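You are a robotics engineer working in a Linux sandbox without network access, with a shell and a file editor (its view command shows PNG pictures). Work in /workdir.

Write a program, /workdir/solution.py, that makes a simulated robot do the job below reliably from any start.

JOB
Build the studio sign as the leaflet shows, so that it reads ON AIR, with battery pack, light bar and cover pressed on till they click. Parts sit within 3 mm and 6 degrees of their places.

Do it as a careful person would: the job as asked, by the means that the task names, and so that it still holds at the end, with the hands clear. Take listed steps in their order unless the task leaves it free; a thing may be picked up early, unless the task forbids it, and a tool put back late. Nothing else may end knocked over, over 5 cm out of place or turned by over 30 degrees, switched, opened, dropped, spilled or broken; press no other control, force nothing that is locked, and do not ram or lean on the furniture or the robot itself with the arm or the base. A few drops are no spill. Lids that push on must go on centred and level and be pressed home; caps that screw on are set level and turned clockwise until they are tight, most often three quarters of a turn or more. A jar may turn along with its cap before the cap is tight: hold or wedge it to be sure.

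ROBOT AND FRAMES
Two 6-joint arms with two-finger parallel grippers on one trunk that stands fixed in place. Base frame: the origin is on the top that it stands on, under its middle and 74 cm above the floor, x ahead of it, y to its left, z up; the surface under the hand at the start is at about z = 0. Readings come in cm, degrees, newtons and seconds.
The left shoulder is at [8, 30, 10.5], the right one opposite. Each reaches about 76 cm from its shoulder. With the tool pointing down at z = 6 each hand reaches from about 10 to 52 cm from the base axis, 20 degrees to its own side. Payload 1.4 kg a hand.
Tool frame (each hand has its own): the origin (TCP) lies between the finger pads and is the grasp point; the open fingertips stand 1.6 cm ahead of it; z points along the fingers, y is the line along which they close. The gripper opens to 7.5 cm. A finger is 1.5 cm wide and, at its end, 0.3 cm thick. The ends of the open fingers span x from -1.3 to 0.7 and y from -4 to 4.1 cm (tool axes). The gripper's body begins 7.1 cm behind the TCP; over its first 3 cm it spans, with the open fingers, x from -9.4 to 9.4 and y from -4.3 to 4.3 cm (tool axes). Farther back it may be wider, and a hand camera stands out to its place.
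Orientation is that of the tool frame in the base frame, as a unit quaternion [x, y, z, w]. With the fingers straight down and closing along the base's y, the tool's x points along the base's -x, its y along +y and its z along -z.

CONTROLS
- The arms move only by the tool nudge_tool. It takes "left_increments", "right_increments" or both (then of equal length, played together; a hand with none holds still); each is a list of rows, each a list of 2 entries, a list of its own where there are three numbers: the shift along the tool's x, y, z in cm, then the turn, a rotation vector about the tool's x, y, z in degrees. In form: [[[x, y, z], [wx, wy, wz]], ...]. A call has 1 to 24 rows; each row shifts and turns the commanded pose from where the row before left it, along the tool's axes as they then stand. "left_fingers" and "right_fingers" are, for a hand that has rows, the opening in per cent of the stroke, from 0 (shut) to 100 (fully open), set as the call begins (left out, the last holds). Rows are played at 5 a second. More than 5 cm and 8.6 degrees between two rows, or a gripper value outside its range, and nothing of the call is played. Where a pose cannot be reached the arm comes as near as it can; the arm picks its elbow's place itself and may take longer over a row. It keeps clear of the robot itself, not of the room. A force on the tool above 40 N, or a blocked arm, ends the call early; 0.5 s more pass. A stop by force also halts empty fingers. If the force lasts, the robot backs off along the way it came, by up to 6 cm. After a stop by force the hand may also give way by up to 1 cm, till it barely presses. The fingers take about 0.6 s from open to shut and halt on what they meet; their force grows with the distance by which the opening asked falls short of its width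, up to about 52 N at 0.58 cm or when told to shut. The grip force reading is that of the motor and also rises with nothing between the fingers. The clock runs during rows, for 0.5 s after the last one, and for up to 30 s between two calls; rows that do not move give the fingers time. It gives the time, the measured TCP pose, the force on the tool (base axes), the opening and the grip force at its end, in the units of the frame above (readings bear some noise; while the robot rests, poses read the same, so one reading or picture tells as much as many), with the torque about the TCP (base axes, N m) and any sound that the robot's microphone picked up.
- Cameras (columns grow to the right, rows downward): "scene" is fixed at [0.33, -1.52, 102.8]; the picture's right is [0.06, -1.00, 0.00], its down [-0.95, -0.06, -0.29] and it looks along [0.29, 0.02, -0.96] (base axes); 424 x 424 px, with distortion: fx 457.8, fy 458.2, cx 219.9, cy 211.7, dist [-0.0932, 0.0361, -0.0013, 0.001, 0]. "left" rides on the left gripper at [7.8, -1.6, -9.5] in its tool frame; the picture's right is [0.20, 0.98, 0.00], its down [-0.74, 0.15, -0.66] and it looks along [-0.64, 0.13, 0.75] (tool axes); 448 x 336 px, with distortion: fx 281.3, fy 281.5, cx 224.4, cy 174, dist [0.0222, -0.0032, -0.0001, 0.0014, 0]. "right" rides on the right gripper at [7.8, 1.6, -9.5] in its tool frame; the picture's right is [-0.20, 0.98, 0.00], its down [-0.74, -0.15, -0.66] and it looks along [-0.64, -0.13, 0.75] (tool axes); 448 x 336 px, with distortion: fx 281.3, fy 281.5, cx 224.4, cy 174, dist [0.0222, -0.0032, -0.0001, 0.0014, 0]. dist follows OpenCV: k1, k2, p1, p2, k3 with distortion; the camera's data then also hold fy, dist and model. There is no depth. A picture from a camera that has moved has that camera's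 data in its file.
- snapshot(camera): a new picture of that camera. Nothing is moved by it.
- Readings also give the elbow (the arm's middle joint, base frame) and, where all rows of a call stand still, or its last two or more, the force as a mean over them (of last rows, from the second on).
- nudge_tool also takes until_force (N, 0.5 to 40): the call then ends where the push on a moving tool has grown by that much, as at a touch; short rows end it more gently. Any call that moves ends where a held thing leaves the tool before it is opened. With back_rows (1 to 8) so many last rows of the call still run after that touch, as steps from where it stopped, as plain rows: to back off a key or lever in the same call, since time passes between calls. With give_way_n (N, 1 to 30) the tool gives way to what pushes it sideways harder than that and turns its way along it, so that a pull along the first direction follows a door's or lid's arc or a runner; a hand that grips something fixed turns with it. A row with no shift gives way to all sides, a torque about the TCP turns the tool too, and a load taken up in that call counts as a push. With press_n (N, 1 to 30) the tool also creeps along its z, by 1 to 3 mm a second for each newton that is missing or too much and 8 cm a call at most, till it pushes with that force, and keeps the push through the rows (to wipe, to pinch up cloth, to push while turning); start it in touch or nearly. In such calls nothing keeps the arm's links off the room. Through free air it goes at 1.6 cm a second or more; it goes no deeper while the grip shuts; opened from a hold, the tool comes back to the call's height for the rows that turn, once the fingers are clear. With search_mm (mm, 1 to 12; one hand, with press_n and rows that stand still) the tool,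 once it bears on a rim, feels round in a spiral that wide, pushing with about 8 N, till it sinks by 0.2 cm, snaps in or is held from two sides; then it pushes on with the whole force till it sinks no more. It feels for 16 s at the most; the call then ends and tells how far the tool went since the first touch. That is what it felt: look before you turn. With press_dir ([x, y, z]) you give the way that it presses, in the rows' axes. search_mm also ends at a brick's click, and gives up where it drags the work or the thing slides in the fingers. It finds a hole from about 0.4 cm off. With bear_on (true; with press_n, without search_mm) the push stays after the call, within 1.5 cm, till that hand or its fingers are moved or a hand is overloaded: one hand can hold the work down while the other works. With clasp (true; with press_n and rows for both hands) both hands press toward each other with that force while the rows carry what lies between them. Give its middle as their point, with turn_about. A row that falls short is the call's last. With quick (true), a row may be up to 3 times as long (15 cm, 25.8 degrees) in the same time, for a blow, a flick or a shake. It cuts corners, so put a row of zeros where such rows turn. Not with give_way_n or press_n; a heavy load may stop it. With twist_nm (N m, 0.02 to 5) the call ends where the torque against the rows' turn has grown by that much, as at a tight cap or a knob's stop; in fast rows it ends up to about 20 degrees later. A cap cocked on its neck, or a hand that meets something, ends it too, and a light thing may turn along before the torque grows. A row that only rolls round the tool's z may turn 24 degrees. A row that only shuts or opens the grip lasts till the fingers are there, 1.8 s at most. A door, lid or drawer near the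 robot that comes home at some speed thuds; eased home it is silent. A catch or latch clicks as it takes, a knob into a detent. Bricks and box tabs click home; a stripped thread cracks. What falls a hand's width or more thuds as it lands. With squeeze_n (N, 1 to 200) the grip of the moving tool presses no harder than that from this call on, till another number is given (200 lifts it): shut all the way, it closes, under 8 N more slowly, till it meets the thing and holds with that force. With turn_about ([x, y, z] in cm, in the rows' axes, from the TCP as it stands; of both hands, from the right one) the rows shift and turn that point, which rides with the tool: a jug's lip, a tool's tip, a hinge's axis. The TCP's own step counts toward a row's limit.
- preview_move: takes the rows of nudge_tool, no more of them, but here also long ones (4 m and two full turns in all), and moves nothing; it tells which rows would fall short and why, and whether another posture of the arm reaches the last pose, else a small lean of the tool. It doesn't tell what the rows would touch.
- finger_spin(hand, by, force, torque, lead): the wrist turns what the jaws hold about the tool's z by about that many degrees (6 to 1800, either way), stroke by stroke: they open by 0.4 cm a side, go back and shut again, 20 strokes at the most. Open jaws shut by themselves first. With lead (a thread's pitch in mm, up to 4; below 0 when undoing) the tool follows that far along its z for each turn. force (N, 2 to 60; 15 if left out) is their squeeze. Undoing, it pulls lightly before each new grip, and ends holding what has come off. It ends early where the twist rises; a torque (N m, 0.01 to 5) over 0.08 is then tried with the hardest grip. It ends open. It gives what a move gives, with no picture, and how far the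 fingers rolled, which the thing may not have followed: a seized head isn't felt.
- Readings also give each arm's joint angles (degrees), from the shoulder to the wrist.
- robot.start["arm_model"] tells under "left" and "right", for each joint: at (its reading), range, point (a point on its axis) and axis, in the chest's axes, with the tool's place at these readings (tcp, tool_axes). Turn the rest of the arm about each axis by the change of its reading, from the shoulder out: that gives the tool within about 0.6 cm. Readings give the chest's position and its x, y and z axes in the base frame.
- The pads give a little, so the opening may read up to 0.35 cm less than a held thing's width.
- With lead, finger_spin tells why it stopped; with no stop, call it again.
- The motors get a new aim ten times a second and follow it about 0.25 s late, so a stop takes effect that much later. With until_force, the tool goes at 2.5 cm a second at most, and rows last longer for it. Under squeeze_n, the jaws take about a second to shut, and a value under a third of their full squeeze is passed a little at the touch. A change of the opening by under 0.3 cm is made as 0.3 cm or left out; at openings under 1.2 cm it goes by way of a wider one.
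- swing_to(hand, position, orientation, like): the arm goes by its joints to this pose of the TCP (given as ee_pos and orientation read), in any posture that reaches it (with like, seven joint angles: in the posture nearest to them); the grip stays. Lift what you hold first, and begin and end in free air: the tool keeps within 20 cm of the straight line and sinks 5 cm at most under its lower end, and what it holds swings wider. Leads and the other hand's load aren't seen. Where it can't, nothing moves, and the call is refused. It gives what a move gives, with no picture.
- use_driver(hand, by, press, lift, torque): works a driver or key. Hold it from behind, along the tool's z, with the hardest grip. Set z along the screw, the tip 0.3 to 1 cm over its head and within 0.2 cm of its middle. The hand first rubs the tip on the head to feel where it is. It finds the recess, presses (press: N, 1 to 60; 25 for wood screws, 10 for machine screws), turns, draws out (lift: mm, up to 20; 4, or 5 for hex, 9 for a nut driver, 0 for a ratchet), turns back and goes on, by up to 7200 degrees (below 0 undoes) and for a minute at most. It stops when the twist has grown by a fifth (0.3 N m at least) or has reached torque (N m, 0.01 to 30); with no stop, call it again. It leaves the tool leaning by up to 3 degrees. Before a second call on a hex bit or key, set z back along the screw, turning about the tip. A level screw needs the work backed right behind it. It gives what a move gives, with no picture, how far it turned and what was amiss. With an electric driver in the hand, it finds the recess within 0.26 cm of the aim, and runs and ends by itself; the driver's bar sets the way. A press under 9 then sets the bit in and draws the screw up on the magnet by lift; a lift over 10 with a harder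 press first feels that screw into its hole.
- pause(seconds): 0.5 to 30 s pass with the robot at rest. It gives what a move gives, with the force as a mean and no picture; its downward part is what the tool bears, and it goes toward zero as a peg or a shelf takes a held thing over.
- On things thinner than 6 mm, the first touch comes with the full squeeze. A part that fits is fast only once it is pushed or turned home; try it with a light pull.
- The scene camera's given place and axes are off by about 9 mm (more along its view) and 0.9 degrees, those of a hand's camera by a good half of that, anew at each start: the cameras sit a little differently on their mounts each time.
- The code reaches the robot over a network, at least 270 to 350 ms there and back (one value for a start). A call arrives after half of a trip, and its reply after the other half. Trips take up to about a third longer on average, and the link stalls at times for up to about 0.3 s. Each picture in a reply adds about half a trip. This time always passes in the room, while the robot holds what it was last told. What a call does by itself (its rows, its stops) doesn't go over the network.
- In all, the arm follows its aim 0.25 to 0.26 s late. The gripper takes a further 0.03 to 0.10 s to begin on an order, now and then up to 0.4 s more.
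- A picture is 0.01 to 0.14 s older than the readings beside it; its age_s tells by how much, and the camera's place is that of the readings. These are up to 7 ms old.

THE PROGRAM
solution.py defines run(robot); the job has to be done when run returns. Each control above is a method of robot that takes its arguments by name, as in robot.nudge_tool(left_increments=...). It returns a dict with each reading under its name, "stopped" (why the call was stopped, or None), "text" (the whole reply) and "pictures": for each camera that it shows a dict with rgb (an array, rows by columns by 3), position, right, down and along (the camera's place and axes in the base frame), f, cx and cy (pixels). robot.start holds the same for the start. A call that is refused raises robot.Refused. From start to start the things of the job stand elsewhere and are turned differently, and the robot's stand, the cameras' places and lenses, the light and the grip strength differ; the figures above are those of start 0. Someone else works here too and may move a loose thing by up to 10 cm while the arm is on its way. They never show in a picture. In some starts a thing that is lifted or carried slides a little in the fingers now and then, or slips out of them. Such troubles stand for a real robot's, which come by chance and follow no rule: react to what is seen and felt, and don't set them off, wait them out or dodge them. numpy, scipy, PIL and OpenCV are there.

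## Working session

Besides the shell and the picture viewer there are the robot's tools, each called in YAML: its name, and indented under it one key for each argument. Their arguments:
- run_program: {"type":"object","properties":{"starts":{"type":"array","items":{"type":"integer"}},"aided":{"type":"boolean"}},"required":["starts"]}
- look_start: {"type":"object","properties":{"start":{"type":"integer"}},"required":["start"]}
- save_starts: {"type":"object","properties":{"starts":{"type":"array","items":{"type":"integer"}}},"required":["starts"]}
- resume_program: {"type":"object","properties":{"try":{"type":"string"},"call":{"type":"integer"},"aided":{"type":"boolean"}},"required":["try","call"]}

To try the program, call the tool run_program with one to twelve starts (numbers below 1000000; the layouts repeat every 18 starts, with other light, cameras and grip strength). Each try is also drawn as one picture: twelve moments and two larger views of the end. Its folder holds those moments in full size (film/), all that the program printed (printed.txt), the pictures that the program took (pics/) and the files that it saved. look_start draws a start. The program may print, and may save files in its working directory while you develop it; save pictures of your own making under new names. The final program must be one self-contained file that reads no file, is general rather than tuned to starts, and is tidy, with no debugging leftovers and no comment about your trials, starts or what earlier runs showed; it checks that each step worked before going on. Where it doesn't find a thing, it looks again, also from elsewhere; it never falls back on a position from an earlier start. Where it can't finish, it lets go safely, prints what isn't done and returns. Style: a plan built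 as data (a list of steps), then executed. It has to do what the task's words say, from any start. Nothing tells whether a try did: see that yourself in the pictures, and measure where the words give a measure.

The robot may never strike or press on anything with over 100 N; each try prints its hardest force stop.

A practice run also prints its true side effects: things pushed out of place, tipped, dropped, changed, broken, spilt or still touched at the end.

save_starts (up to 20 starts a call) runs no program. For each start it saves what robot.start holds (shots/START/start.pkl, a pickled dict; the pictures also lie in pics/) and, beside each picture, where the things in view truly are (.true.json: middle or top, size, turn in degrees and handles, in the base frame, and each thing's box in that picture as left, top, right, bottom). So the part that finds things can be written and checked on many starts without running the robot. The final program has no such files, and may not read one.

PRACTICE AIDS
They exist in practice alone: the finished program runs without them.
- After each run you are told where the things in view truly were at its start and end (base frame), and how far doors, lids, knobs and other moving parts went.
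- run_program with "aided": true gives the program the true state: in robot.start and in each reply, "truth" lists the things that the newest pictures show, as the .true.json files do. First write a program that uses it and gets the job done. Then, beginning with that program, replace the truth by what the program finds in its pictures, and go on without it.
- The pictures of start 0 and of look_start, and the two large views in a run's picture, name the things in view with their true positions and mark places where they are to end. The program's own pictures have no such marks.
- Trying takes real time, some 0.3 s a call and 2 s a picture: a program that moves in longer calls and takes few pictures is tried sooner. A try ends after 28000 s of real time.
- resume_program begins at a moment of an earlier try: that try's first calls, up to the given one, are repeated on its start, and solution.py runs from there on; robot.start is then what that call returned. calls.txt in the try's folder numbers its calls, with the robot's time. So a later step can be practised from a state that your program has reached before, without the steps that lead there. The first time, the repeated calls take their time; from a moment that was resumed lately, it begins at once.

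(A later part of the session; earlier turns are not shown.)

```bash
cd /workdir && cat dev/rec.py dev/mk.py dev/mock.py dev/sv.py dev/common.py dev/lay.py; python3 dev/lay.py
```

```text
# ---- development only
import pickle,time,sys,traceback
np.set_printoptions(precision=2,suppress=True,linewidth=200)
_n=[0];TRUTH={};ROBOT=[None]
NAMES={'battery pack':'battery pack','light bar':'light bar',**{'letter '+c:c.lower()+'-shaped letter' for c in 'ONRIA'},'red panel':'red panel','cover':'sign cover'}
_View_init=View.__init__
def _init(self,picture,camera):
    _View_init(self,picture,camera);self.picture=picture
View.__init__=_init
def keep(view,tag,**more):
    p=dict(view.picture);d=dict(picture=p,T=view.T,free=np.packbits(view.free),tag=tag,fit=getattr(view,'fit',0),**more)
    pickle.dump(d,open(f'v{_n[0]:03d}.pkl','wb'));_n[0]+=1
_log=open('log.txt','w',buffering=1);_print=print
def print(*a,**k):
    _print(f'v{_n[0]-1:03d}',*a,file=_log,**k)
    if len(a)==1 and not str(a[0]).startswith(' '): _print(*a)
class Counted:
    def __init__(s,robot,n=0):
        s.robot=robot;s.n=n;s.start=robot.start;s.Refused=robot.Refused;s.last=robot.start;s.note(robot.start)
    def note(s,r):
        for t in r.get('truth',[]): TRUTH[t['name']]=dict(t,n=s.n)
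    def __getattr__(s,k):
        f=getattr(s.robot,k)
        def g(**a):
            r=f(**a);s.n+=1;s.last=r;s.note(r)
            odd=[l for l in r.get('text','').split('\n') if l.strip() and not l.startswith(('t:','left_','right_','chest ','left joints allow','right joints allow','truth','stops so far','stopped in'))]
            if (odd or r.get('stopped')) and k!='snapshot': print('    !',s.n,(r.get('stopped') or '')[:110],[o[:150] for o in odd])
            return r
        return g
def off_truth(part,T):
    t=TRUTH.get(NAMES[part.name])
    if not t or 'blue work board' not in TRUTH: return ''
    b=np.array(TRUTH['blue work board']['centre'])*(1,1,0)
    return 'truth'+'?'*(t['n']<ROBOT[0].n)+str(np.array(t['centre'])-b-apply(T,part.middle))+f" y{t['yaw']:.0f} t{t['tilt']}"
def clock(job): return f"call {ROBOT[0].n} t {ROBOT[0].last.get('t')} cpu {time.process_time():.0f}"
def _state(w): return dict(call=ROBOT[0].n,parts={p.name:p.pose for p in w.standing()},held={a.part.name:a.pose()@a.hold for a in w.arms.values() if a.part},base=w.calibration.base(),truth=dict(TRUTH),sur=w.surroundings)
_look=Eyes.look;_scene=Eyes.scene
def _rec_look(self,arm):
    v=_look(self,arm);keep(v,'look',side=arm.side,**_state(self.world));return v
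def _rec_scene(self):
    v=_scene(self);keep(v,'scene',**_state(self.world));return v
Eyes.look=_rec_look;Eyes.scene=_rec_scene
def checkpoint(job,tag):
    w=job.world
    d=dict(n=ROBOT[0].n,tag=tag,cal=w.calibration.__dict__,scene=job.eyes.scene_pose,sur=w.surroundings,blues=job.finder.blues,truth=TRUTH,parts={p.name:(p.pose,p.last_pose,p.doubt,p.seated) for p in w.parts.values()},
      arms={s:dict(mount=a.mount,q=a.q,lead=a.lead,heading=a.heading,hold=a.hold,opening=a.opening,part=a.part and a.part.name,grasp=a.grasp and a.grasp.__dict__) for s,a in w.arms.items()})
    pickle.dump(d,open(f'cp_{ROBOT[0].n:04d}.pkl','wb'))
def restore(job,d):
    w=job.world;w.calibration.__dict__.update(d['cal']);job.eyes.scene_pose=d['scene'];w.surroundings=d['sur'];job.finder.blues=d['blues'];TRUTH.update(d['truth'])
    for n,x in d['parts'].items(): p=w.parts[n];p.pose,p.last_pose,p.doubt,p.seated=x
    for s,x in d['arms'].items():
        a=w.arms[s];a.__dict__.update(x);a.part=w.parts.get(x['part'])
        if x['grasp']: a.grasp=Grasp.__new__(Grasp);a.grasp.__dict__.update(x['grasp'])
_fit=Job.fit;_job_init=Job.__init__;_run=run;_seat=Fitter.seat;JOB=[None];RESUME=[None]
def _rec_fit(self,part): checkpoint(self,part.name);return _fit(self,part)
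def _rec_seat(self,arm,seat): print('  seat at call',ROBOT[0].n);checkpoint(JOB[0],arm.part.name);return _seat(self,arm,seat)
def _rec_init(self,robot):
    _job_init(self,robot);JOB[0]=self
    if RESUME[0]: restore(self,RESUME[0])
Job.fit=_rec_fit;Job.__init__=_rec_init;Fitter.seat=_rec_seat
def run(robot):
    ROBOT[0]=robot=Counted(robot)
    if CPS and robot.start.get('t',0)>5:
        d=RESUME[0]=min(CPS,key=lambda d:sum(np.abs(np.delete(robot.start[s+'_joint angles'],2)-d['arms'][s]['q']).sum() for s in SIDE));robot.n=d['n']
        del PLAN[:PLAN.index(('fit',d['tag']))]
    try: _run(robot)
    except Exception: print(traceback.format_exc())
    print('end',clock(None))
_follow=Arm.follow;_moves=open('moves.txt','w',buffering=1)
def _rec_follow(self,postures,*a,**k):
    q0,h0,l0=self.q,self.heading,self.lead;r=_follow(self,postures,*a,**k);R=self.reply;s=self.side
    _moves.write(repr([self.robot.n if hasattr(self.robot,'n') else 0,s,len(postures),int(k.get('touching',0))]+[np.round(x,3).tolist() for x in (q0,postures[-1],self.q,h0,self.heading,l0,self.lead,R[s+'_force'],R[s+'_wrist_torque'])])+'\n');return r
Arm.follow=_rec_follow
def describe(g): return f"| {g.part.name.split()[-1]} up{g.T[2,:3].round(2)} m{g.merit:.1f} e{g.edges:.2f} c{g.colour:.2f} s{g.shown:.2f}"
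"""python3 dev/mk.py [final | experiment,... [checkpoint.pkl ...]]"""
import sys,glob,base64,zlib,pickle
s=''.join(open(f).read() for f in sorted(glob.glob('/workdir/src/*.py')))
if sys.argv[1:]==['final']:
    s=''.join(l for l in s.splitlines(True) if not l.rstrip().endswith('#DBG'))
else:
    s+=open('/workdir/dev/rec.py').read()
    for f in ''.join(sys.argv[1:2]).split(','):
        if f: s+=open(f'/workdir/dev/{f}.py').read()
    cps=[pickle.load(open(f,'rb')) for f in sys.argv[2:]]
    s+=f"\nimport base64,zlib\nCPS=pickle.loads(zlib.decompress(base64.b64decode({base64.b64encode(zlib.compress(pickle.dumps(cps)))!r})))\n"
    print('calls',[(f,d['n']) for f,d in zip(sys.argv[2:],cps)])
open('/workdir/solution.py','w').write(s)
"""kinematic stand-in: python3 dev/mock.py starts...  (build first with dev/mk.py)"""
import sys,os,time,pickle,traceback;sys.path.insert(0,'/workdir/dev')
from lay import things
os.makedirs('/tmp/mock%d'%os.getpid(),exist_ok=True);os.chdir('/tmp/mock%d'%os.getpid())
exec(''.join(open('/workdir/src/'+f).read() for f in sorted(os.listdir('/workdir/src')))+open('/workdir/dev/rec.py').read());CPS=[]
VERB=os.environ.get('V');LINE=[]
def print(*a,**k):
    if VERB: _print(*a,**k)
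    elif a[0] in(' pick',' move'): LINE.append(f"{a[1][0]}{a[2][:3]}{a[3]:.0f}" if a[0]==' pick' or a[2]!='seat' else f"s{a[3]:.0f}")
    elif a[0]=='==' and a[1]=='fit': LINE.append('\033[0m|'[4:]+a[2].split()[-1][:3])
    elif len(a)==1 and not str(a[0]).startswith(' '): LINE.append('\n   !'+str(a[0])[-600:]+'\n')
keep=lambda *a,**k:None;checkpoint=keep
Arm.band=lambda s:np.zeros(6);BACKLASH=np.zeros(6)
def truth_poses(part,t,b):
    ce=np.array(t['centre'])-b
    if t['tilt']<45: Rs=[rot(Z,t['yaw']+k) for k in(0,180)]
    else: Rs=[rot(Z,t['yaw']+k)@rot(X,90+s*(t['tilt']-90))@rot(Z,m) for k in(0,180) for m in(0,180) for s in ((1,-1) if t['tilt']>92 else (1,))]
    return [pose(R,ce)@shift(-part.middle) for R in Rs]
class Mock:
    class Refused(Exception): pass
    def __init__(s,n):
        s.start=pickle.load(open(f'/workdir/shots/{n}/start.pkl','rb'));s.truth=list(things(n).values());s.start['truth']=s.truth
        s.T={h:forward(h,np.delete(s.start[h+'_joint angles'],2))[0] for h in SIDE};s.open={h:7.5 for h in SIDE};s.t=0;s.pics=0;s.calls=0;s.width=0
    def reply(s):
        r=dict(t=round(s.t),stopped=None,text='',heard='snap')
        for h,T in s.T.items():
            q=inverse(h,T);assert leeway(q)>-4,(h,q)
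            r.update({h+'_joint angles':np.insert(q,2,0),h+'_ee_pos':T[:3,3],h+'_orientation':Rotation.from_matrix(T[:3,:3]).as_quat(),h+'_opening':s.open[h],h+'_force':[0,0,0],h+'_wrist_torque':[0,0,0],h+'_finger_force':0})
        return r
    def nudge_tool(s,**k):
        s.calls+=1
        for h in SIDE:
            rows=k.get(h+'_increments',[]);assert len(rows)<=24;s.t+=.2*len(rows)+.45
            for a,b in rows: assert np.linalg.norm(a)<=5 and np.linalg.norm(b)<=8.6;s.T[h]=s.T[h]@pose(from_rotvec(b),a)
            if h+'_fingers' in k: s.open[h]=k[h+'_fingers']*.075 or s.width
        return s.reply()
    def snapshot(s,camera): s.pics+=1;s.t+=.3;return dict()
class V0: fit=1
def look(self,arm):
    self.robot.snapshot(camera=arm.side);c=self.world.calibration;c.learn(arm.side,arm.q,arm.pose()[:3,3],np.eye(6)*100,np.zeros(6));return V0()
Eyes.look=look;Eyes.calibrate_mount=lambda s,a:1;Eyes.fit_part=lambda s,p,T,v,c:(T,1)
Eyes.scene=lambda s:V0();glow=lambda *a:0
def B(): return np.array(TRUTH['blue work board']['centre'])*(1,1,0)
def find_site(s): s.world.calibration.stand=shift(-B())
Eyes.find_site=find_site
def find_leaflet(s,v):
    y=TRUTH['studio sign leaflet']['centre'][1]-B()[1] if 'studio sign leaflet' in TRUTH else 0
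    s.world.surroundings=NEIGHBOURS+[box((-0.3,y-21.4,0),(15,y+21.4,30),LEAFLET)]
    for part in s.world.parts.values():
        if NAMES[part.name] in TRUTH: P=truth_poses(part,TRUTH[NAMES[part.name]],B());part.pose=P[RNG.integers(len(P))]
        else: part.pose=part.seats[0];part.seated=True
Finder.find_leaflet=find_leaflet
_grip=Hands.grip
def grip(s,part,option,sight): M.width=option.grasp.width;return _grip(s,part,option,sight)
Hands.grip=grip
def locate(s,part):
    if part.doubt is None:
        if s.close_view(Guess(part,part.pose),[part]) is None: LINE.append('NOVIEW '+part.name)
        part.doubt=LEVEL
Finder.locate=Finder.confirm=locate;Finder.study=lambda s,v,p:v;Finder.review=lambda s:None;Finder.sight=lambda s,p,v:p.pose
def confirm(s,part): part.doubt=None;locate(s,part)
Finder.confirm=confirm
Fitter.insert=lambda s,arm,seat,w:arm.slide(seat@inv(arm.hold)) or True
TRIES=2
if __name__=='__main__':
  for n in sys.argv[1:]:
    n=int(n);RNG=np.random.default_rng(n);M=Mock(n%18);TRUTH.clear();t=time.time();LINE.clear()
    run(M)
    _print('start',n,'t',round(M.t),'calls',M.calls,'pics',M.pics,'cpu',round(time.time()-t),' '.join(LINE).replace('\n   !The sign is built.\n',''),flush=True)
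exec(open("/workdir/dev/common.py").read())
PARTS={p.name:p for p in [battery_pack(),light_bar(),*map(letter,"ONRIA"),red_panel(),sign_cover()]}
V=views(sys.argv[1]);sc=float(sys.argv[2]);cols=int(sys.argv[3]);ims=[]
for i in sys.argv[4:]:
    v=V[int(i)];it=[(SITE,np.eye(4))]+[(PARTS[n].shape,T) for n,T in {**getattr(v,'parts',{}),**getattr(v,'held',{})}.items()]
    im=overlay(v,it,sc);cv2.putText(im,f"{i} {getattr(v,'side','')} c{getattr(v,'call',0)} {v.fit:.2f}",(4,18),0,.6,(0,255,255),2);ims.append(im)
mont(ims,cols,'/workdir/v/m.png')
import sys,time;sys.path.insert(0,'/workdir/dev')
from mont import *
import os
for f in sorted(os.listdir('/workdir/src')):
    if f[0] in os.environ.get('MODS','abcdefghijklmnopqrstuvwxyz'): exec(open(f'/workdir/src/{f}').read())
from scipy.optimize import least_squares
np.set_printoptions(precision=2,suppress=True,linewidth=200)
def overlay(v,items,s=2,box=None,col=(255,255,0),g=1.3):
    im=(255*np.clip(v.rgb/255,0,1)**(1/g)).astype(np.uint8);im[~v.free]//=2
    x0,y0,x1,y1=box or (0,0,*v.size)
    im=cv2.warpAffine(im,np.array([[s,0,-s*x0],[0,s,-s*y0]],float),(int((x1-x0)*s),int((y1-y0)*s)),flags=cv2.INTER_CUBIC)
    for k,(sh,T) in enumerate(items):
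        i=visible_edges(v,sh,T,[o for j,o in enumerate(items) if j!=k])
        for p in v.project(apply(T,sh.points[i])): cv2.circle(im,tuple(np.rint((p-(x0,y0))*s*4).astype(int)),3 if s<3 else 5,col,-1,cv2.LINE_AA,2)
    return im
def views(run):
    out=[]
    for f in sorted(glob.glob(f'/workdir/runs/{run}/v*.pkl')):
        d=pickle.load(open(f,'rb'));v=View(d['picture'],d.get('side','scene'));v.__dict__.update({k:x for k,x in d.items() if k!='free'})
        v.free=np.unpackbits(d['free'])[:v.size[0]*v.size[1]].reshape(v.size[::-1])>0;out.append(v)
    return out
RUNS=sorted(os.path.basename(d) for d in glob.glob('/workdir/runs/010*'))
import json,glob
def things(s):
    out={}
    for c in('scene','left','right'):
        for t in json.load(open(f'/workdir/shots/{s}/pics/000_{c}.true.json'))['things']: out.setdefault(t['name'],t)
    return out
if __name__=='__main__':
  for s in range(18):
    T=things(s);b=T['blue work board']['centre']
    l=f'{s:2d} B{b[0]:.0f},{b[1]:.0f} '
    for n,k in[('O','o-shaped letter'),('N','n-shaped letter'),('A','a-shaped letter'),('I','i-shaped letter'),('R','r-shaped letter'),('bar','light bar'),('bat','battery pack')]:
        t=T.get(k)
        l+=f"{n}:?? " if not t else f"{n}({t['centre'][0]:.0f},{t['centre'][1]:.0f},{t['centre'][2]:.1f} y{t['yaw']:.0f} t{t['tilt']}) "
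    for k in('red panel','sign cover'):
        t=T.get(k); l+= '?' if not t else f"[{t['centre'][0]-b[0]:.1f},{t['centre'][1]-b[1]:.1f} y{t['yaw']:.0f} t{t['tilt']}]"
    print(l)
 0 B36,-4 O(22,17,3.5 y-174 t0) N(43,28,3.5 y75 t0) A(54,28,0.6 y126 t91) I(55,22,0.6 y104 t91) R(27,23,3.5 y-134 t0) bar(42,4,1.3 y-61 t90) bat(48,-17,2.0 y-110 t0) [0.0,-18.3 y0 t3][0.0,-29.5 y0 t0]
 1 B36,-4 O(20,12,2.9 y88 t0) N(54,29,0.6 y114 t91) A(50,21,3.5 y132 t0) I(44,28,3.5 y130 t0) R(27,35,0.6 y146 t91) bar(40,0,1.7 y-90 t0) bat(45,3,2.0 y155 t0) [0.0,-18.3 y0 t3][0.0,-29.5 y0 t0]
 2 B36,-4 O(29,13,3.5 y90 t0) N(36,18,3.5 y-90 t0) A(40,24,3.5 y177 t0) I(39,38,1.4 y-88 t98) R(31,26,3.5 y41 t0) bar(42,5,1.3 y63 t90) bat(35,-27,2.0 y91 t0) [0.0,-18.3 y0 t3][0.0,-29.5 y0 t0]
 3 B36,-4 O(17,16,2.9 y151 t0) N(49,29,3.5 y85 t0) A(40,22,3.5 y131 t0) I(34,35,0.6 y-154 t91) R(17,25,0.6 y77 t91) bar(46,8,1.3 y-83 t90) bat(44,-7,2.0 y-116 t0) [0.0,-18.3 y0 t3][0.0,-29.5 y0 t0]
 4 B36,-14 O(18,-6,0.6 y136 t91) N(50,20,3.5 y-39 t0) A(40,10,3.5 y175 t0) I(45,8,3.5 y-85 t0) R(21,11,3.5 y46 t0) bar(42,-20,1.3 y108 t90) bat(43,-8,2.0 y10 t0) [0.0,-18.3 y0 t3][0.0,-29.5 y0 t0]
 5 B36,-4 O(14,15,2.9 y-79 t0) N(36,18,3.5 y-90 t0) A(48,29,3.5 y-61 t0) I(39,18,3.5 y77 t0) R(31,26,3.5 y77 t0) bar(40,0,1.7 y-90 t0) bat(46,6,2.0 y175 t0) [0.0,-18.3 y0 t3][0.0,-29.5 y0 t0]
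 6 B36,-24 O(32,-6,3.5 y153 t0) N(41,4,3.5 y-99 t0) A(48,3,3.5 y33 t0) I(36,7,3.5 y-90 t0) R(12,6,2.9 y94 t0) bar(45,-17,1.3 y110 t90) bat(43,-37,2.0 y78 t0) [0.0,-18.3 y0 t3][0.0,-29.5 y0 t0]
 7 B36,-9 O(18,-4,2.9 y-59 t0) N(36,13,3.5 y-90 t0) A(53,21,0.6 y-137 t91) I(39,21,3.5 y7 t0) R(18,14,2.9 y-144 t0) bar(43,-4,1.3 y-102 t90) bat(46,-18,2.0 y166 t0) [0.0,-18.3 y0 t3][0.0,-29.5 y0 t0]
 8 B36,-24 O(17,-15,2.9 y64 t0) N(41,-1,3.5 y158 t0) A(43,7,3.5 y135 t0) I(50,8,3.5 y78 t0) R(8,5,2.9 y-160 t0) bar(44,-18,1.3 y100 t90) bat(47,-31,2.0 y-8 t0) [0.0,-18.3 y0 t3][0.0,-29.5 y0 t0]
 9 B36,-4 O(18,3,2.9 y101 t0) N(36,18,3.5 y-90 t0) A(55,26,1.1 y-3 t106) I(39,25,3.5 y-62 t0) R(18,16,0.9 y147 t94) bar(43,3,1.3 y77 t90) bat(44,-13,2.0 y-64 t0) [0.0,-18.3 y0 t3][0.0,-29.5 y0 t0]
10 B36,-9 O(31,8,3.5 y38 t0) N(44,22,3.5 y-25 t0) A(56,22,0.6 y84 t91) I(49,24,3.5 y-68 t0) R(18,24,2.9 y-83 t0) bar(41,-1,1.3 y69 t90) bat(49,-17,2.0 y-1 t0) [0.0,-18.3 y0 t3][0.0,-29.5 y0 t0]
11 B36,-24 O(29,-6,3.5 y-147 t0) N(50,10,3.5 y9 t0) A(40,2,3.5 y45 t0) I(50,4,3.5 y-128 t0) R(13,5,2.9 y-36 t0) bar(40,-28,1.3 y-101 t90) bat(46,-25,2.0 y-81 t0) [0.0,-18.3 y0 t3][0.0,-29.5 y0 t0]
12 B36,6 O(24,23,3.5 y42 t0) N(53,33,0.6 y-76 t91) A(44,40,3.5 y162 t0) I(40,28,3.5 y-40 t0) R(14,46,2.9 y130 t0) bar(45,1,1.3 y98 t90) bat(37,-17,2.0 y-138 t0) [0.0,-18.3 y0 t3][0.0,-29.5 y0 t0]
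13 B36,-4 O(31,19,3.5 y38 t0) N(48,29,3.5 y148 t0) A(47,22,3.5 y59 t0) I(39,30,3.5 y-55 t0) R(26,34,2.9 y144 t0) bar(46,-0,1.3 y-90 t90) bat:?? [0.0,-18.3 y0 t3][0.0,-29.5 y0 t0]
14 B30,-9 O(13,-6,0.9 y-42 t94) N(49,20,0.6 y-113 t91) A(44,15,3.5 y-167 t0) I(32,30,0.6 y23 t91) R(25,23,3.5 y-153 t0) bar(39,3,1.3 y109 t90) bat(42,-12,2.0 y146 t0) [0.0,-18.3 y0 t3][0.0,-29.5 y0 t0]
15 B30,-9 O(18,12,3.5 y-15 t0) N(49,23,0.6 y106 t91) A(34,30,0.6 y180 t91) I(36,17,3.5 y-3 t0) R(25,16,3.5 y82 t0) bar(42,-12,1.3 y-92 t90) bat(35,-10,2.0 y-145 t0) [0.0,-18.3 y0 t3][0.0,-29.5 y0 t0]
16 B36,-4 O(23,13,3.5 y149 t0) N(40,29,3.5 y-129 t0) A(46,18,3.5 y81 t0) I(36,22,3.5 y25 t0) R:?? bar(46,3,1.3 y81 t90) bat(43,-12,2.0 y-132 t0) [0.0,-18.3 y0 t3][0.0,-29.5 y0 t0]
17 B30,-9 O(24,9,3.5 y-9 t0) N(41,20,3.5 y167 t0) A(44,15,3.5 y25 t0) I(30,19,3.5 y2 t0) R(7,14,2.9 y161 t0) bar(36,-7,1.3 y96 t90) bat(42,2,2.0 y-99 t0) [0.0,-18.3 y0 t3][0.0,-29.5 y0 t0]
```

```bash
cd /workdir && grep -n "press\|== fit\|entered\|seat at" runs/029_start16/log.txt | head -80; ls runs/029_start16 | head -40
```

```text
33:v015 == fit battery pack call 50 t None cpu 31
38:v017   seat at call 58
49:v019   entered True 176.7 truth[0.03 0.   0.5 ] y-90 t1
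51:v019    press 15 True -0.03 [-1.6, -0.3, 15.6]
52:v019 == fit light bar call 76 t 183.2 cpu 32
64:v025   seat at call 103
73:v027   entered True 270.3 truth[0.02 0.1  0.2 ] y-90 t1
74:v027    press 15 False 0.22 [0.0, -0.8, 17.4]
75:v027    press 21 False 0.10 [-1.0, -1.1, 23.3]
76:v027    press 27 False -0.29 [-0.7, -1.9, 28.0]
77:v027    press 31 False -0.40 [-2.2, -3.8, 31.8]
85:v029   entered True 294.8 truth[0.02 0.1  0.2 ] y-90 t1
86:v029    press 15 False 0.19 [1.8, -0.7, 17.5]
87:v029    press 21 False 0.03 [0.1, -1.9, 24.0]
88:v029    press 27 False -0.29 [0.9, -2.1, 28.8]
89:v029    press 31 False -0.38 [0.7, -1.6, 34.7]
99:v031   entered True 322.1 truth[0.02 0.1  0.1 ] y-90 t0
100:v031    press 15 False 0.17 [-0.9, -1.8, 17.3]
101:v031    press 21 False 0.12 [-1.5, -1.9, 24.7]
102:v031    press 27 False -0.27 [-0.8, -1.4, 27.3]
103:v031    press 31 False -0.32 [1.3, -0.6, 34.0]
105:v031 == fit light bar call 157 t 332.3 cpu 37
107:v031   seat at call 157
116:v033   entered True 350.3 truth[0.02 0.1  0.2 ] y-90 t1
117:v033    press 15 False 0.22 [-0.6, -2.4, 15.2]
118:v033    press 21 False 0.11 [0.6, -2.2, 22.0]
119:v033    press 27 False -0.25 [0.0, -2.0, 28.7]
120:v033    press 31 False -0.36 [0.4, -0.3, 33.6]
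128:v035   entered True 374.4 truth[0.02 0.1  0.2 ] y-90 t1
129:v035    press 15 False 0.19 [1.4, -0.4, 18.0]
130:v035    press 21 False -0.08 [1.4, 0.4, 24.6]
131:v035    press 27 False -0.37 [0.7, -0.9, 28.3]
132:v035    press 31 False -0.44 [1.2, -0.9, 34.2]
141:v037   entered True 400.3 truth[0.02 0.1  0.2 ] y-90 t1
142:v037    press 15 False 0.11 [-0.6, -1.4, 18.0]
143:v037    press 21 False 0.05 [-1.9, -1.3, 23.4]
144:v037    press 27 False -0.32 [-1.8, -2.3, 27.9]
145:v037    press 31 False -0.38 [-1.5, -2.9, 33.2]
147:v037 == fit light bar call 208 t 410.6 cpu 40
149:v037   seat at call 208
159:v039   entered True 429.5 truth[0.02 0.1  0.3 ] y-90 t1
160:v039    press 15 False 0.23 [-0.4, -1.6, 16.4]
161:v039    press 21 False 0.10 [-0.5, -3.2, 22.6]
162:v039    press 27 False -0.25 [-0.3, -2.9, 26.5]
163:v039    press 31 False -0.32 [-0.2, -1.7, 33.6]
173:v041   entered True 456.8 truth[0.02 0.1  0.1 ] y-90 t0
174:v041    press 15 False 0.08 [-0.8, -0.7, 16.4]
175:v041    press 21 False -0.02 [0.0, -1.2, 24.3]
176:v041    press 27 False -0.34 [2.2, -0.1, 28.9]
177:v041    press 31 False -0.53 [1.8, -0.6, 33.0]
192:v043   entered True 496.9 truth[0.02 0.   0.1 ] y-90 t0
193:v043    press 15 False 0.27 [-0.5, -3.7, 16.6]
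194:v043    press 21 False 0.22 [-0.8, -1.7, 22.4]
195:v043    press 27 False -0.16 [0.7, -0.7, 28.3]
196:v043    press 31 False -0.24 [-0.4, -2.0, 33.5]
198:v043 == fit light bar call 268 t 507.1 cpu 42
200:v043   seat at call 268
209:v045   entered True 525.0 truth[0.02 0.1  0.2 ] y-90 t1
210:v045    press 15 False 0.16 [-1.6, -1.4, 17.3]
211:v045    press 21 False 0.07 [-1.3, -1.8, 22.5]
212:v045    press 27 False -0.26 [-2.0, -1.2, 27.4]
213:v045    press 31 False -0.36 [-0.4, -1.4, 33.3]
223:v047   entered True 552.4 truth[0.02 0.1  0.2 ] y-90 t1
224:v047    press 15 False 0.10 [-0.3, -1.5, 16.5]
225:v047    press 21 False -0.07 [0.5, -0.6, 23.4]
226:v047    press 27 False -0.36 [-0.3, -2.0, 28.1]
227:v047    press 31 False -0.51 [-1.1, -1.1, 33.2]
244:v049   entered True 597.9 truth[0.11 0.1  0.2 ] y-90 t1
245:v049    press 15 False 0.20 [-1.3, -0.4, 16.6]
246:v049    press 21 False 0.11 [-1.1, -1.0, 23.8]
247:v049    press 27 False -0.21 [-0.5, -0.7, 28.1]
248:v049    press 31 False -0.32 [-0.3, -1.5, 32.6]
250:v049 == fit light bar call 329 t 608.3 cpu 45
252:v049   seat at call 329
261:v051   entered True 625.8 truth[0.02 0.1  0.2 ] y-90 t1
262:v051    press 15 False 0.13 [-1.6, -2.9, 15.4]
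263:v051    press 21 False 0.05 [-2.4, -3.9, 22.4]
264:v051    press 27 False -0.25 [-2.1, -1.9, 28.0]
265:v051    press 31 False -0.40 [-1.1, -3.3, 32.2]
280:v053   entered True 665.0 truth[0.11 0.1  0.2 ] y-90 t1
calls.txt
cp_0050.pkl
cp_0058.pkl
cp_0076.pkl
cp_0103.pkl
cp_0157.pkl
cp_0208.pkl
cp_0268.pkl
cp_0329.pkl
cp_0386.pkl
cp_0450.pkl
cp_0518.pkl
film
film.png
log.txt
moves.txt
pics
printed.txt
solution.py
v000.pkl
v001.pkl
v002.pkl
v003.pkl
v004.pkl
v005.pkl
v006.pkl
v007.pkl
v008.pkl
v009.pkl
v010.pkl
v011.pkl
v012.pkl
v013.pkl
v014.pkl
v015.pkl
v016.pkl
v017.pkl
v018.pkl
v019.pkl
v020.pkl
```

```bash
cd /workdir && export OMP_NUM_THREADS=1 OPENBLAS_NUM_THREADS=1; sed -n 52,104p runs/029_start16/log.txt; python3 dev/sv.py 029_start16 1.5 2 26 27 28 29; for r in 3 4 5 13 17; do echo == $r; awk '/== fit light bar/{f=1} /== fit letter O/{f=0} f' runs/029_start$r/log.txt | grep "press\|entered\|move\|pick"; done
```

```text
v019 == fit light bar call 76 t 183.2 cpu 32
v020  pick left hand over 13.9 2.2 [0.26 0.97 0.  ] 124.6
v021    sight 0.87 | bar up[ 0.01 -1.    0.  ] m13.9 e0.61 c0.77 s0.62 [-0.   -0.01 -0.    0.32  1.28  1.04] truth[ 0.05 -0.11 -0.07] y80 t90
v022    sight 0.70 | bar up[ 0.02 -1.   -0.01] m10.5 e0.54 c0.77 s0.62 [ 0.01  0.03 -0.01 -0.03  0.34  0.02] truth[ 0.04 -0.14 -0.06] y80 t90
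v022   closed 2.2 2.05 [ 0.08  0.    0.05 -0.21  0.1  -0.04]
v022  move left hand over 11.8 [0.26 0.97 0.  ] 203.0
v023   hold 0.79 fit 0.81 [-0.53 -0.03  0.6  -0.21 -2.86  0.42] truth[-0.29  0.64  0.12] y-13 t35
v023   glow 0
v024   hand-over fit 0.83 [-0.38  0.79  0.06  1.15  1.19 -1.49]
v025   hand-over fit 0.84 [-0.42  0.81  0.08  0.94  1.31 -1.68]
v025   closed 1.4 1.31 [-0.05 -0.09  0.1   0.51 -1.19  0.05]
v025  move right seat 5.8 [ 0.26  0.   -0.97] 237.3
v025   seat at call 103
v026   hold 0.89 fit 0.86 [-0.04 -0.01 -0.05 -0.26 -0.15 -0.29] truth[ 0.   -0.13  0.07] y-89 t1
v026   glow 1.0
v027   hold 0.89 fit 0.86 [ 0.03  0.01 -0.05  0.06  0.07  0.04] truth[-0.04 -0.02 -0.01] y-91 t3
v027   glow 1.0
v027      rub 0 [-0.78 -0.07 -0.57 -0.68  0.03  1.4 ] w 0.40 F 2.0 [0. 0. 0. 0. 0. 0.]
v027      rub 1 [ 0.24 -0.03 -0.85  0.25 -0.05 -0.25] w 0.40 F 2.2 [0. 0. 0. 0. 0. 0.]
v027      rub 1 [ 0.26 -0.09 -0.8   0.26  0.02 -0.48] w 0.48 F 2.2 [0.   0.   0.   0.   0.08 0.  ]
v027      rub 1 [ 0.25 -0.08 -0.77  0.26 -0.22 -0.66] w 0.56 F 2.2 [0.   0.   0.   0.   0.01 0.  ]
v027   entered True 270.3 truth[0.02 0.1  0.2 ] y-90 t1
v027    press 15 False 0.22 [0.0, -0.8, 17.4]
v027    press 21 False 0.10 [-1.0, -1.1, 23.3]
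v027    press 27 False -0.29 [-0.7, -1.9, 28.0]
v027    press 31 False -0.40 [-2.2, -3.8, 31.8]
v028   hold 0.89 fit 0.86 [-0.   -0.02  0.02  0.5  -0.15 -0.13] truth[ 0.04 -0.03  0.01] y-90 t1
v028   glow 1.0
v029   hold 0.89 fit 0.85 [ 0.   -0.   -0.01  0.04 -0.06  0.  ] truth[ 0.04 -0.08 -0.  ] y-90 t3
v029   glow 1.0
v029      rub 0 [-0.79 -0.02 -0.64 -0.69  0.03  1.33] w 0.40 F 1.9 [0. 0. 0. 0. 0. 0.]
v029      rub 1 [ 0.25  0.03 -0.87  0.26 -0.06 -0.32] w 0.40 F 2.2 [0. 0. 0. 0. 0. 0.]
v029      rub 1 [ 0.29 -0.03 -0.81  0.29  0.   -0.63] w 0.51 F 2.2 [0.   0.   0.   0.   0.11 0.  ]
v029   entered True 294.8 truth[0.02 0.1  0.2 ] y-90 t1
v029    press 15 False 0.19 [1.8, -0.7, 17.5]
v029    press 21 False 0.03 [0.1, -1.9, 24.0]
v029    press 27 False -0.29 [0.9, -2.1, 28.8]
v029    press 31 False -0.38 [0.7, -1.6, 34.7]
v030   hold 0.89 fit 0.86 [-0.   -0.    0.02 -0.16 -0.23 -0.07] truth[-0.   -0.    0.07] y-90 t1
v030   glow 1.0
v031   hold 0.90 fit 0.85 [-0.   -0.    0.    0.12  0.02 -0.02] truth[0.01 0.   0.01] y-90 t3
v031   glow 1.0
v031      rub 0 [-0.62  0.07 -0.01 -0.55  0.16  1.63] w 0.40 F 2.0 [0. 0. 0. 0. 0. 0.]
v031      rub 0 [-0.35  0.42 -0.01 -0.28  0.03  1.6 ] w 0.32 F 2.4 [ 0.14 -0.08  0.    0.14  0.    0.  ]
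v031      rub 0 [-0.51 -0.19 -0.57 -0.41  0.21  1.37] w 0.37 F 2.8 [ 0.14 -0.14  0.    0.14  0.    0.  ]
v031      rub 1 [ 0.22 -0.08 -0.92  0.22 -0.09 -0.3 ] w 0.40 F 2.2 [0. 0. 0. 0. 0. 0.]
v031      rub 1 [ 0.24 -0.1  -0.9   0.24  0.02 -0.61] w 0.42 F 2.2 [0.   0.   0.   0.   0.02 0.  ]
v031   entered True 322.1 truth[0.02 0.1  0.1 ] y-90 t0
v031    press 15 False 0.17 [-0.9, -1.8, 17.3]
v031    press 21 False 0.12 [-1.5, -1.9, 24.7]
v031    press 27 False -0.27 [-0.8, -1.4, 27.3]
v031    press 31 False -0.32 [1.3, -0.6, 34.0]
v031 fit light bar: the light bar did not go into its place
== 3
v034  pick left hand over 12.4 2.2 [ 0.26 -0.97  0.  ] 194.7
v036  move left hand over 10.4 [ 0.26 -0.97  0.  ] 292.5
v040  move right seat 5.6 [ 0.26  0.   -0.97] 315.5
v042   entered False 368.8 truth[-0.09 -0.1   1.  ] y92 t0
v044   entered True 394.5 truth[ 0.02 -0.1   0.5 ] y90 t3
v044    press 15 False 0.25 [-1.0, -1.4, 16.5]
v044    press 21 False 0.18 [-0.9, -0.4, 23.5]
v044    press 27 False -0.04 [-1.2, -1.3, 28.7]
v044    press 31 False -0.37 [-0.4, 0.2, 30.7]
v046   entered True 423.9 truth[0.02 0.1  0.2 ] y90 t1
v046    press 15 False 0.10 [-1.3, -2.4, 14.1]
v046    press 21 True -0.03 [0.5, -0.1, 22.4]
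== 4
v022  pick right hand over 12.5 2.2 [0. 1. 0.] 210.9
v023  move right hand over 11.1 [0. 1. 0.] 228.9
v026  move left seat 5.5 [ 0.5   0.   -0.87] 252.0
v028   entered True 294.6 truth[0.02 0.   0.1 ] y90 t0
v028    press 15 False -0.16 [-0.5, -0.2, 17.3]
v028    press 21 False -0.80 [-2.2, 1.4, 21.8]
v028    press 27 False -1.16 [1.4, -1.6, 29.3]
v028    press 31 False -0.10 [0.9, 0.2, 4.8]
v030   entered True 348.4 truth[0.02 0.   0.1 ] y90 t0
v030    press 15 False 0.02 [2.2, -0.3, 18.4]
v030    press 21 False -0.54 [-0.9, 1.2, 22.0]
v030    press 27 False -0.93 [2.2, -2.5, 29.7]
v030    press 31 False 0.21 [0.6, 2.6, 4.1]
v032   entered True 407.2 truth[0.02 0.   0.1 ] y90 t0
v032    press 15 False 0.04 [0.3, -1.1, 16.6]
v032    press 21 False -0.31 [-1.0, 1.1, 21.7]
v032    press 27 False -0.71 [-0.2, 0.9, 27.4]
v032    press 31 False 0.13 [0.0, 2.4, 4.3]
v032  move left set down 14.4 [ 0.5   0.   -0.87] 418.2
v033  pick left seat 7.9 1.4 [ 0.5   0.   -0.87] 433.4
v034  move left seat 5.4 [ 0.5   0.   -0.87] 446.2
v036   entered True 465.0 truth[0.02 0.   0.2 ] y90 t0
v036    press 15 False -0.19 [-0.2, -0.1, 15.3]
v036    press 21 True -0.59 [-2.7, 0.6, 22.6]
== 5
v054  pick right seat 9.1 1.4 [ 0.26  0.   -0.97] 431.3
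v055  move right set down 14.5 [ 0.26  0.   -0.97] 448.6
v056  pick right seat 8.0 1.4 [ 0.26  0.   -0.97] 466.1
v057  move right seat 5.6 [ 0.26  0.   -0.97] 479.2
v059   entered True 520.8 truth[0.02 0.   0.2 ] y-90 t1
v059    press 15 False 0.34 [1.0, -0.1, 19.7]
v059    press 21 False 0.22 [1.2, 0.0, 24.1]
v059    press 27 False -0.06 [-0.3, -1.2, 29.3]
v059    press 31 False -0.11 [-1.7, -4.0, 32.9]
v061   entered True 546.1 truth[0.02 0.1  0.3 ] y-90 t1
v061    press 15 False 0.38 [-1.5, -2.1, 16.9]
v061    press 21 False 0.35 [-0.5, -2.0, 23.2]
v061    press 27 False 0.01 [-1.0, -0.1, 27.8]
v061    press 31 False -0.03 [-0.4, -2.0, 33.4]
v063   entered True 588.9 truth[0.02 0.1  0.2 ] y-90 t1
v063    press 15 False 0.30 [0.4, 1.8, 18.2]
v063    press 21 False 0.14 [1.8, 1.9, 23.8]
v063    press 27 False -0.19 [0.9, 1.3, 27.5]
v063    press 31 False -0.31 [1.7, 0.2, 34.3]
v063  move right set down 14.5 [ 0.26  0.   -0.97] 599.5
v064  pick right seat 8.0 1.4 [ 0.26  0.   -0.97] 617.2
v065  move right seat 5.6 [ 0.26  0.   -0.97] 631.5
v067   entered True 655.1 truth[0.02 0.1  0.1 ] y-90 t0
v067    press 15 True -0.02 [2.2, 1.0, 19.3]
== 13
v029  pick right hand over 13.5 2.2 [-0.5  -0.87  0.  ] 213.6
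v030  move right hand over 11.8 [-0.5  -0.87  0.  ] 232.2
v033  move left seat 5.5 [ 0.5   0.   -0.87] 258.3
v035   entered True 298.3 truth[0.02 0.   0.1 ] y-90 t0
v035    press 15 True 0.04 [-0.1, -0.4, 17.4]
== 17
v025  pick right hand over 13.1 2.2 [-0.5   0.87  0.  ] 292.4
v028  move right hand over 11.4 [-0.5   0.87  0.  ] 315.8
v031  move left seat 5.5 [ 0.5   0.   -0.87] 337.3
v033   entered True 387.2 truth[0.02 0.1  0.2 ] y90 t1
v033    press 15 False -0.10 [0.8, 0.1, 17.7]
v033    press 21 True -0.74 [-1.4, 0.3, 21.7]
```

View /workdir/v/m.png

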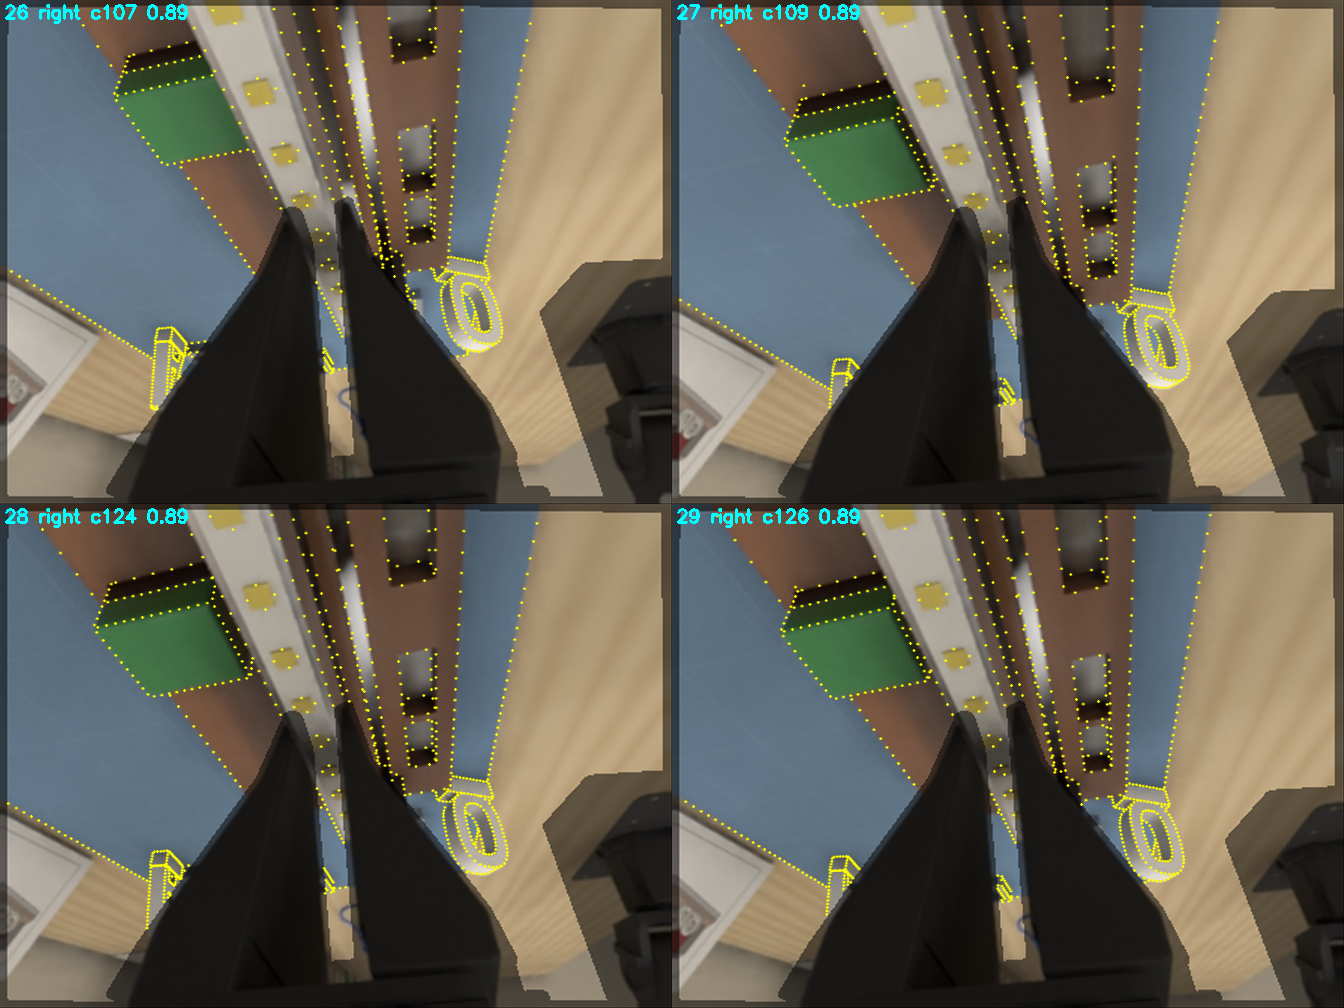

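```bash
cd /workdir && awk '/== fit letter O/{f=1} f' runs/029_start4/log.txt | cut -c1-230 | grep -v "  push\|     dip" | head -75
```

```text
v036 == fit letter O call 217 t 475.3 cpu 42
v037  pick left hand over 15.5 3.3 [ 0.   -0.97  0.26] 475.3
v038    sight 0.85 | O up[ 0.    1.   -0.02] m18.7 e0.75 c0.82 s1.00 [-0.01  0.04 -0.01  0.42 -0.62 -0.04] truth[0.09 0.07 0.01] y136 t91
v039    sight 0.84 | O up[ 0.01  1.   -0.02] m20.1 e0.80 c0.86 s1.00 [ 0.   -0.01 -0.    0.04 -0.35  0.05] truth[0.09 0.08 0.01] y136 t91
v040    sight 0.84 | O up[ 0.01  1.   -0.03] m18.5 e0.74 c0.80 s1.00 [ 0.01  0.04  0.02  0.02 -0.11 -0.03] truth[ 0.08  0.04 -0.01] y136 t91
v040   closed 3.3 3.24 [-0.13  0.38 -0.29 -6.98 -0.23  0.17]
v040  move left hand over 8.7 [ 0.   -0.97  0.26] 494.6
v041   hold 0.81 fit 0.42 [-2.84 -0.02  2.27  0.23  5.43  0.26] truth[-3.05  1.95  0.09] y-134 t61
v042   hand-over fit 0.28 [-0.4   0.4   0.48 -0.65 -0.16  0.02]
v043   hand-over fit 0.32 [ 0.23 -0.5   0.57  1.6   0.63 -0.24]
v043   closed 1.15 0.0 [ 0.01  0.09  0.04 -0.29 -0.1   0.09]
v043 fit letter O: the fingers missed the letter O
v043 == fit letter O call 241 t 521.5 cpu 45
v043  move left hand over 8.0 [ 0.   -0.97  0.26] 500.8
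v044   hold 0.00 fit 0.45 [ 2.02  0.02 -1.45 -0.1  -3.72 -0.39] truth[-0.64  1.01 -0.15] y-169 t46
v045   hand-over fit 0.73 [-0.69  0.63  0.51 -1.69 -0.56  0.37]
v046   hand-over fit 0.69 [-0.08  0.81  0.47 -2.25  1.2  -1.31]
v047   hand-over fit 0.34 [ 0.95  0.3   0.9  -0.5   0.69 -0.85]
v047   closed 1.15 1.04 [-0.1  -0.11  0.11 -0.7   0.44  1.87]
v047  move right seat 3.2 [ 0.71  0.   -0.71] 553.8
v047   seat at call 259
v048   hold 0.70 fit 0.81 [ 1.1   0.03  0.53  0.11 -3.57  0.38] truth[ 0.04 -0.07 -0.09] y-91 t3
v049   hold 0.74 fit 0.83 [-0.01  0.    0.    0.01 -0.24  0.02] truth[ 0.02  0.03 -0.14] y-90 t0
v049   entered False 650.4 truth[ 0.12 -0.4   0.92] y-90 t5
v050   hold 0.76 fit 0.86 [ 0.17 -0.01 -0.24 -0.4   2.55 -0.39] truth[ 0.05  0.13 -0.07] y-90 t5
v051   hold 0.74 fit 0.85 [ 0.01 -0.    0.01  0.04 -0.32 -0.04] truth[ 0.07  0.1  -0.06] y-90 t1
v051   entered True 731.9 truth[ 0.12 -0.7   0.82] y-90 t18
v051    press 5 False 0.56 [0.0, -1.2, 12.1]
v051    press 9 False 0.53 [-0.1, -3.2, 14.9]
v052   confirm right 0.70 | O up[ 0.01 -0.01  1.  ] m-2.4 e0.24 c0.04 s0.17 [-0.04 -0.11 -0.94 -0.6   0.29 -0.07] apart 0.97 truth[ 0.12  1.   -0.49] y-90 t71
v053    inspect right 0.70 [-10.12   8.7    5.08] | O up[0.95 0.02 0.3 ] m9.9 e0.82 c1.00 s0.35 | O up[ 1.   -0.   -0.02] m4.9 e0.40 c0.73 s0.36 f0.75
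v054    inspect right 0.72 [-10.16   9.75   4.71] | O up[0.95 0.02 0.31] m8.4 e0.82 c0.81 s0.14 | O up[ 0.    1.   -0.01] m0.4 e0.40 c0.14 s0.27 f0.68
v055    inspect left 0.73 [-10.15   9.76   4.72] | O up[0.95 0.01 0.31] m4.5 e0.69 c0.44 s0.34 | O up[0. 0. 1.] m-1.2 e0.26 c0.02 s0.38 f0.69
v056    inspect right 0.67 [-9.97  9.84  4.68] | O up[0.95 0.02 0.31] m7.6 e0.72 c0.58 s0.23 | O up[ 1.    0.   -0.01] m3.0 e0.42 c0.70 s0.27 f0.74
v059    inspect right 0.83 [-10.01   9.27   3.78] | O up[ 1.   -0.01 -0.03] m7.6 e0.80 c0.91 s0.58 | O up[ 0.   -0.02  1.  ] m5.4 e0.68 c0.80 s0.47 f0.03
v060    inspect right 0.74 [-10.11   9.77   5.06] | O up[0.95 0.01 0.32] m5.2 e0.81 c0.95 s0.09 | O up[-0.    1.   -0.01] m-0.5 e0.01 c-0.27 s0.01 f0.83
v061    inspect left 0.73 [-10.13   9.74   4.68] | O up[0.95 0.01 0.32] m4.3 e0.66 c0.45 s0.33 | O up[ 0. -0.  1.] m-1.4 e0.24 c-0.05 s0.36 f0.69
v062    inspect left 0.72 [-10.05   9.79   4.65] | O up[0.95 0.01 0.31] m9.5 e0.87 c0.81 s0.17 | O up[ 1.    0.   -0.01] m-0.9 e0.39 c-0.39 s0.23 f0.56
v062   found letter O truth[ 0.11 -0.07 -0.46] y-90 t71
v062 fit letter O: the letter O is not in its place
v062 == fit letter O call 365 t None cpu 62
v063  pick right hand over 18.8 5.8 [-0.5   0.87  0.  ] 829.1
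v064    sight 0.66 | O up[ 1.   -0.01 -0.02] m-1.6 e0.34 c-0.31 s0.11 [-0.06 -0.08  0.08  0.6  -0.16  2.16] truth[ 0.16  0.02 -0.54] y-90 t71
v064 fit letter O: the letter O is not as it was
v064 == fit letter O call 371 t None cpu 64
v066    inspect right 0.76 [-10.11   9.77   5.06] | O up[0.95 0.01 0.3 ] m5.6 e0.81 c1.00 s0.08 | O up[ 0.    1.   -0.01] m0.0 e0.00 c0.00 s0.00 f0.90
v067    inspect right 0.77 [-10.16   9.73   4.7 ] | O up[0.95 0.01 0.31] m10.0 e0.86 c0.86 s0.20 | O up[ 1.   -0.   -0.01] m0.2 e0.34 c0.33 s0.21 f0.59
v068    inspect left 0.76 [-10.16   9.78   4.71] | O up[0.95 0.   0.31] m4.2 e0.64 c0.45 s0.33 | O up[ 1.    0.02 -0.02] m-1.4 e0.24 c0.08 s0.47 f0.70
v069    inspect right 0.68 [-10.01   9.81   4.67] | O up[0.95 0.01 0.32] m13.1 e0.75 c0.81 s0.50 | O up[ 0.99 -0.01  0.11] m7.7 e0.52 c0.75 s0.52 f0.60
v072    inspect right 0.82 [-10.01   9.57   3.78] | O up[ 1.   -0.01  0.02] m6.6 e0.80 c0.88 s0.54 | O up[ 1.   -0.   -0.01] m5.3 e0.62 c0.54 s0.71 f0.02
v073    inspect right 0.72 [-10.12   9.86   4.9 ] | O up[0.95 0.01 0.31] m9.9 e0.83 c1.00 s0.26 | O up[ 1.   -0.   -0.01] m3.3 e0.35 c0.61 s0.37 f0.89
v074    inspect right 0.71 [-10.16   9.74   4.69] | O up[0.95 0.01 0.32] m10.1 e0.85 c0.90 s0.19 | O up[ 1.   -0.   -0.01] m1.0 e0.36 c0.37 s0.25 f0.58
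v075    inspect left 0.73 [-10.17   9.78   4.71] | O up[0.95 0.   0.32] m3.6 e0.64 c0.33 s0.36 | O up[ 1.   -0.   -0.01] m-0.9 e0.32 c-0.02 s0.58 f0.70
v075   found letter O truth[ 0.12 -0.16 -0.3 ] y-90 t71
v075  pick right hand over 18.9 5.8 [-0.5   0.87  0.  ] 944.2
v076    sight 0.68 | O up[ 1.   -0.01  0.02] m-2.2 e0.38 c-0.74 s0.14 [-0.1  -0.1  -0.31  0.16  0.17  0.01] truth[ 0.22 -0.06  0.01] y-90 t71
v076 fit letter O: the letter O is not as it was
v076 == fit letter O call 404 t None cpu 77
v078    inspect right 0.82 [-10.12   9.86   4.9 ] | O up[0.95 0.01 0.32] m11.2 e0.84 c0.97 s0.30 | O up[ 0.99 -0.03  0.12] m4.4 e0.52 c0.47 s0.34 f0.86
v079    inspect right 0.76 [-10.13   9.74   4.69] | O up[0.95 0.01 0.32] m9.0 e0.84 c0.81 s0.14 | O up[ 1.    0.   -0.01] m0.4 e0.37 c0.22 s0.24 f0.58
v080    inspect left 0.74 [-10.17   9.78   4.72] | O up[0.95 0.   0.32] m4.2 e0.71 c0.37 s0.31 | O up[ 1.   -0.   -0.01] m0.2 e0.51 c-0.14 s0.87 f0.69
v081    inspect right 0.71 [-10.02   9.8    4.68] | O up[0.95 0.01 0.32] m13.9 e0.79 c0.82 s0.48 | O up[ 1.   -0.   -0.01] m6.8 e0.33 c0.79 s0.64 f0.62
v083    inspect right 0.70 [-10.07   9.37   3.78] | O up[ 1.    0.01 -0.01] m7.0 e0.61 c0.97 s0.71 | O up[ 1.   -0.   -0.01] m6.4 e0.57 c0.85 s0.72 f0.05
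v084    inspect right 0.67 [-10.08  12.06   4.82] | O up[0.96 0.01 0.27] m6.1 e0.71 c0.78 s0.20 | O up[ 1.    0.   -0.01] m0.9 e0.29 c0.52 s0.26 f0.82
v085    inspect right 0.77 [-10.32   9.66   4.81] | O up[0.95 0.02 0.33] m8.6 e0.86 c0.80 s0.13 | O up[ 0.    1.   -0.01] m0.0 e0.00 c0.00 s0.00 f0.74
v086    inspect left 0.72 [-10.15   9.76   4.7 ] | O up[0.95 0.01 0.32] m4.2 e0.67 c0.42 s0.33 | O up[ 1.    0.   -0.01] m-1.2 e0.29 c-0.14 s0.87 f0.68
v086   found letter O truth[ 0.08 -2.36 -0.22] y-90 t71
v086  pick right hand over 24.7 5.8 [-0.5   0.87  0.  ] 1045.0
v087    sight 0.66 | O up[ 1.    0.01 -0.01] m-4.9 e0.34 c-0.73 s0.27 [-0.24 -0.86  0.24 -0.06  0.05 -5.06] truth[ 0.32 -1.5  -0.46] y-90 t71
v087 fit letter O: the letter O is not as it was
v087 == fit letter O call 435 t None cpu 92
v089    inspect right 0.70 [-10.08  12.06   4.82] | O up[ 0.    1.   -0.01] m0.0 e0.00 c0.00 s0.00 | O up[ 0.    1.   -0.01] m0.0 e0.00 c0.00 s0.00 f0.70
v090    inspect right 0.72 [-10.08  12.06   4.82] | O up[0.99 0.07 0.1 ] m-1.0 e0.56 c-0.33 s0.21 | O up[ 1.    0.   -0.01] m-1.8 e0.21 c-0.19 s0.25 f0.60
v093    inspect right 0.82 [-10.27   9.63   3.78] | O up[ 1.   -0.   -0.01] m5.9 e0.65 c0.68 s0.60 | O up[-0.   -0.01  1.  ] m4.9 e0.66 c0.67 s0.50 f0.01
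v094    inspect right 0.72 [-10.1    9.97   4.86] | O up[ 0.98 -0.03  0.18] m2.2 e0.57 c0.24 s0.19 | O up[ 0.    1.   -0.01] m-0.5 e0.05 c-0.25 s0.02 f0.90
```

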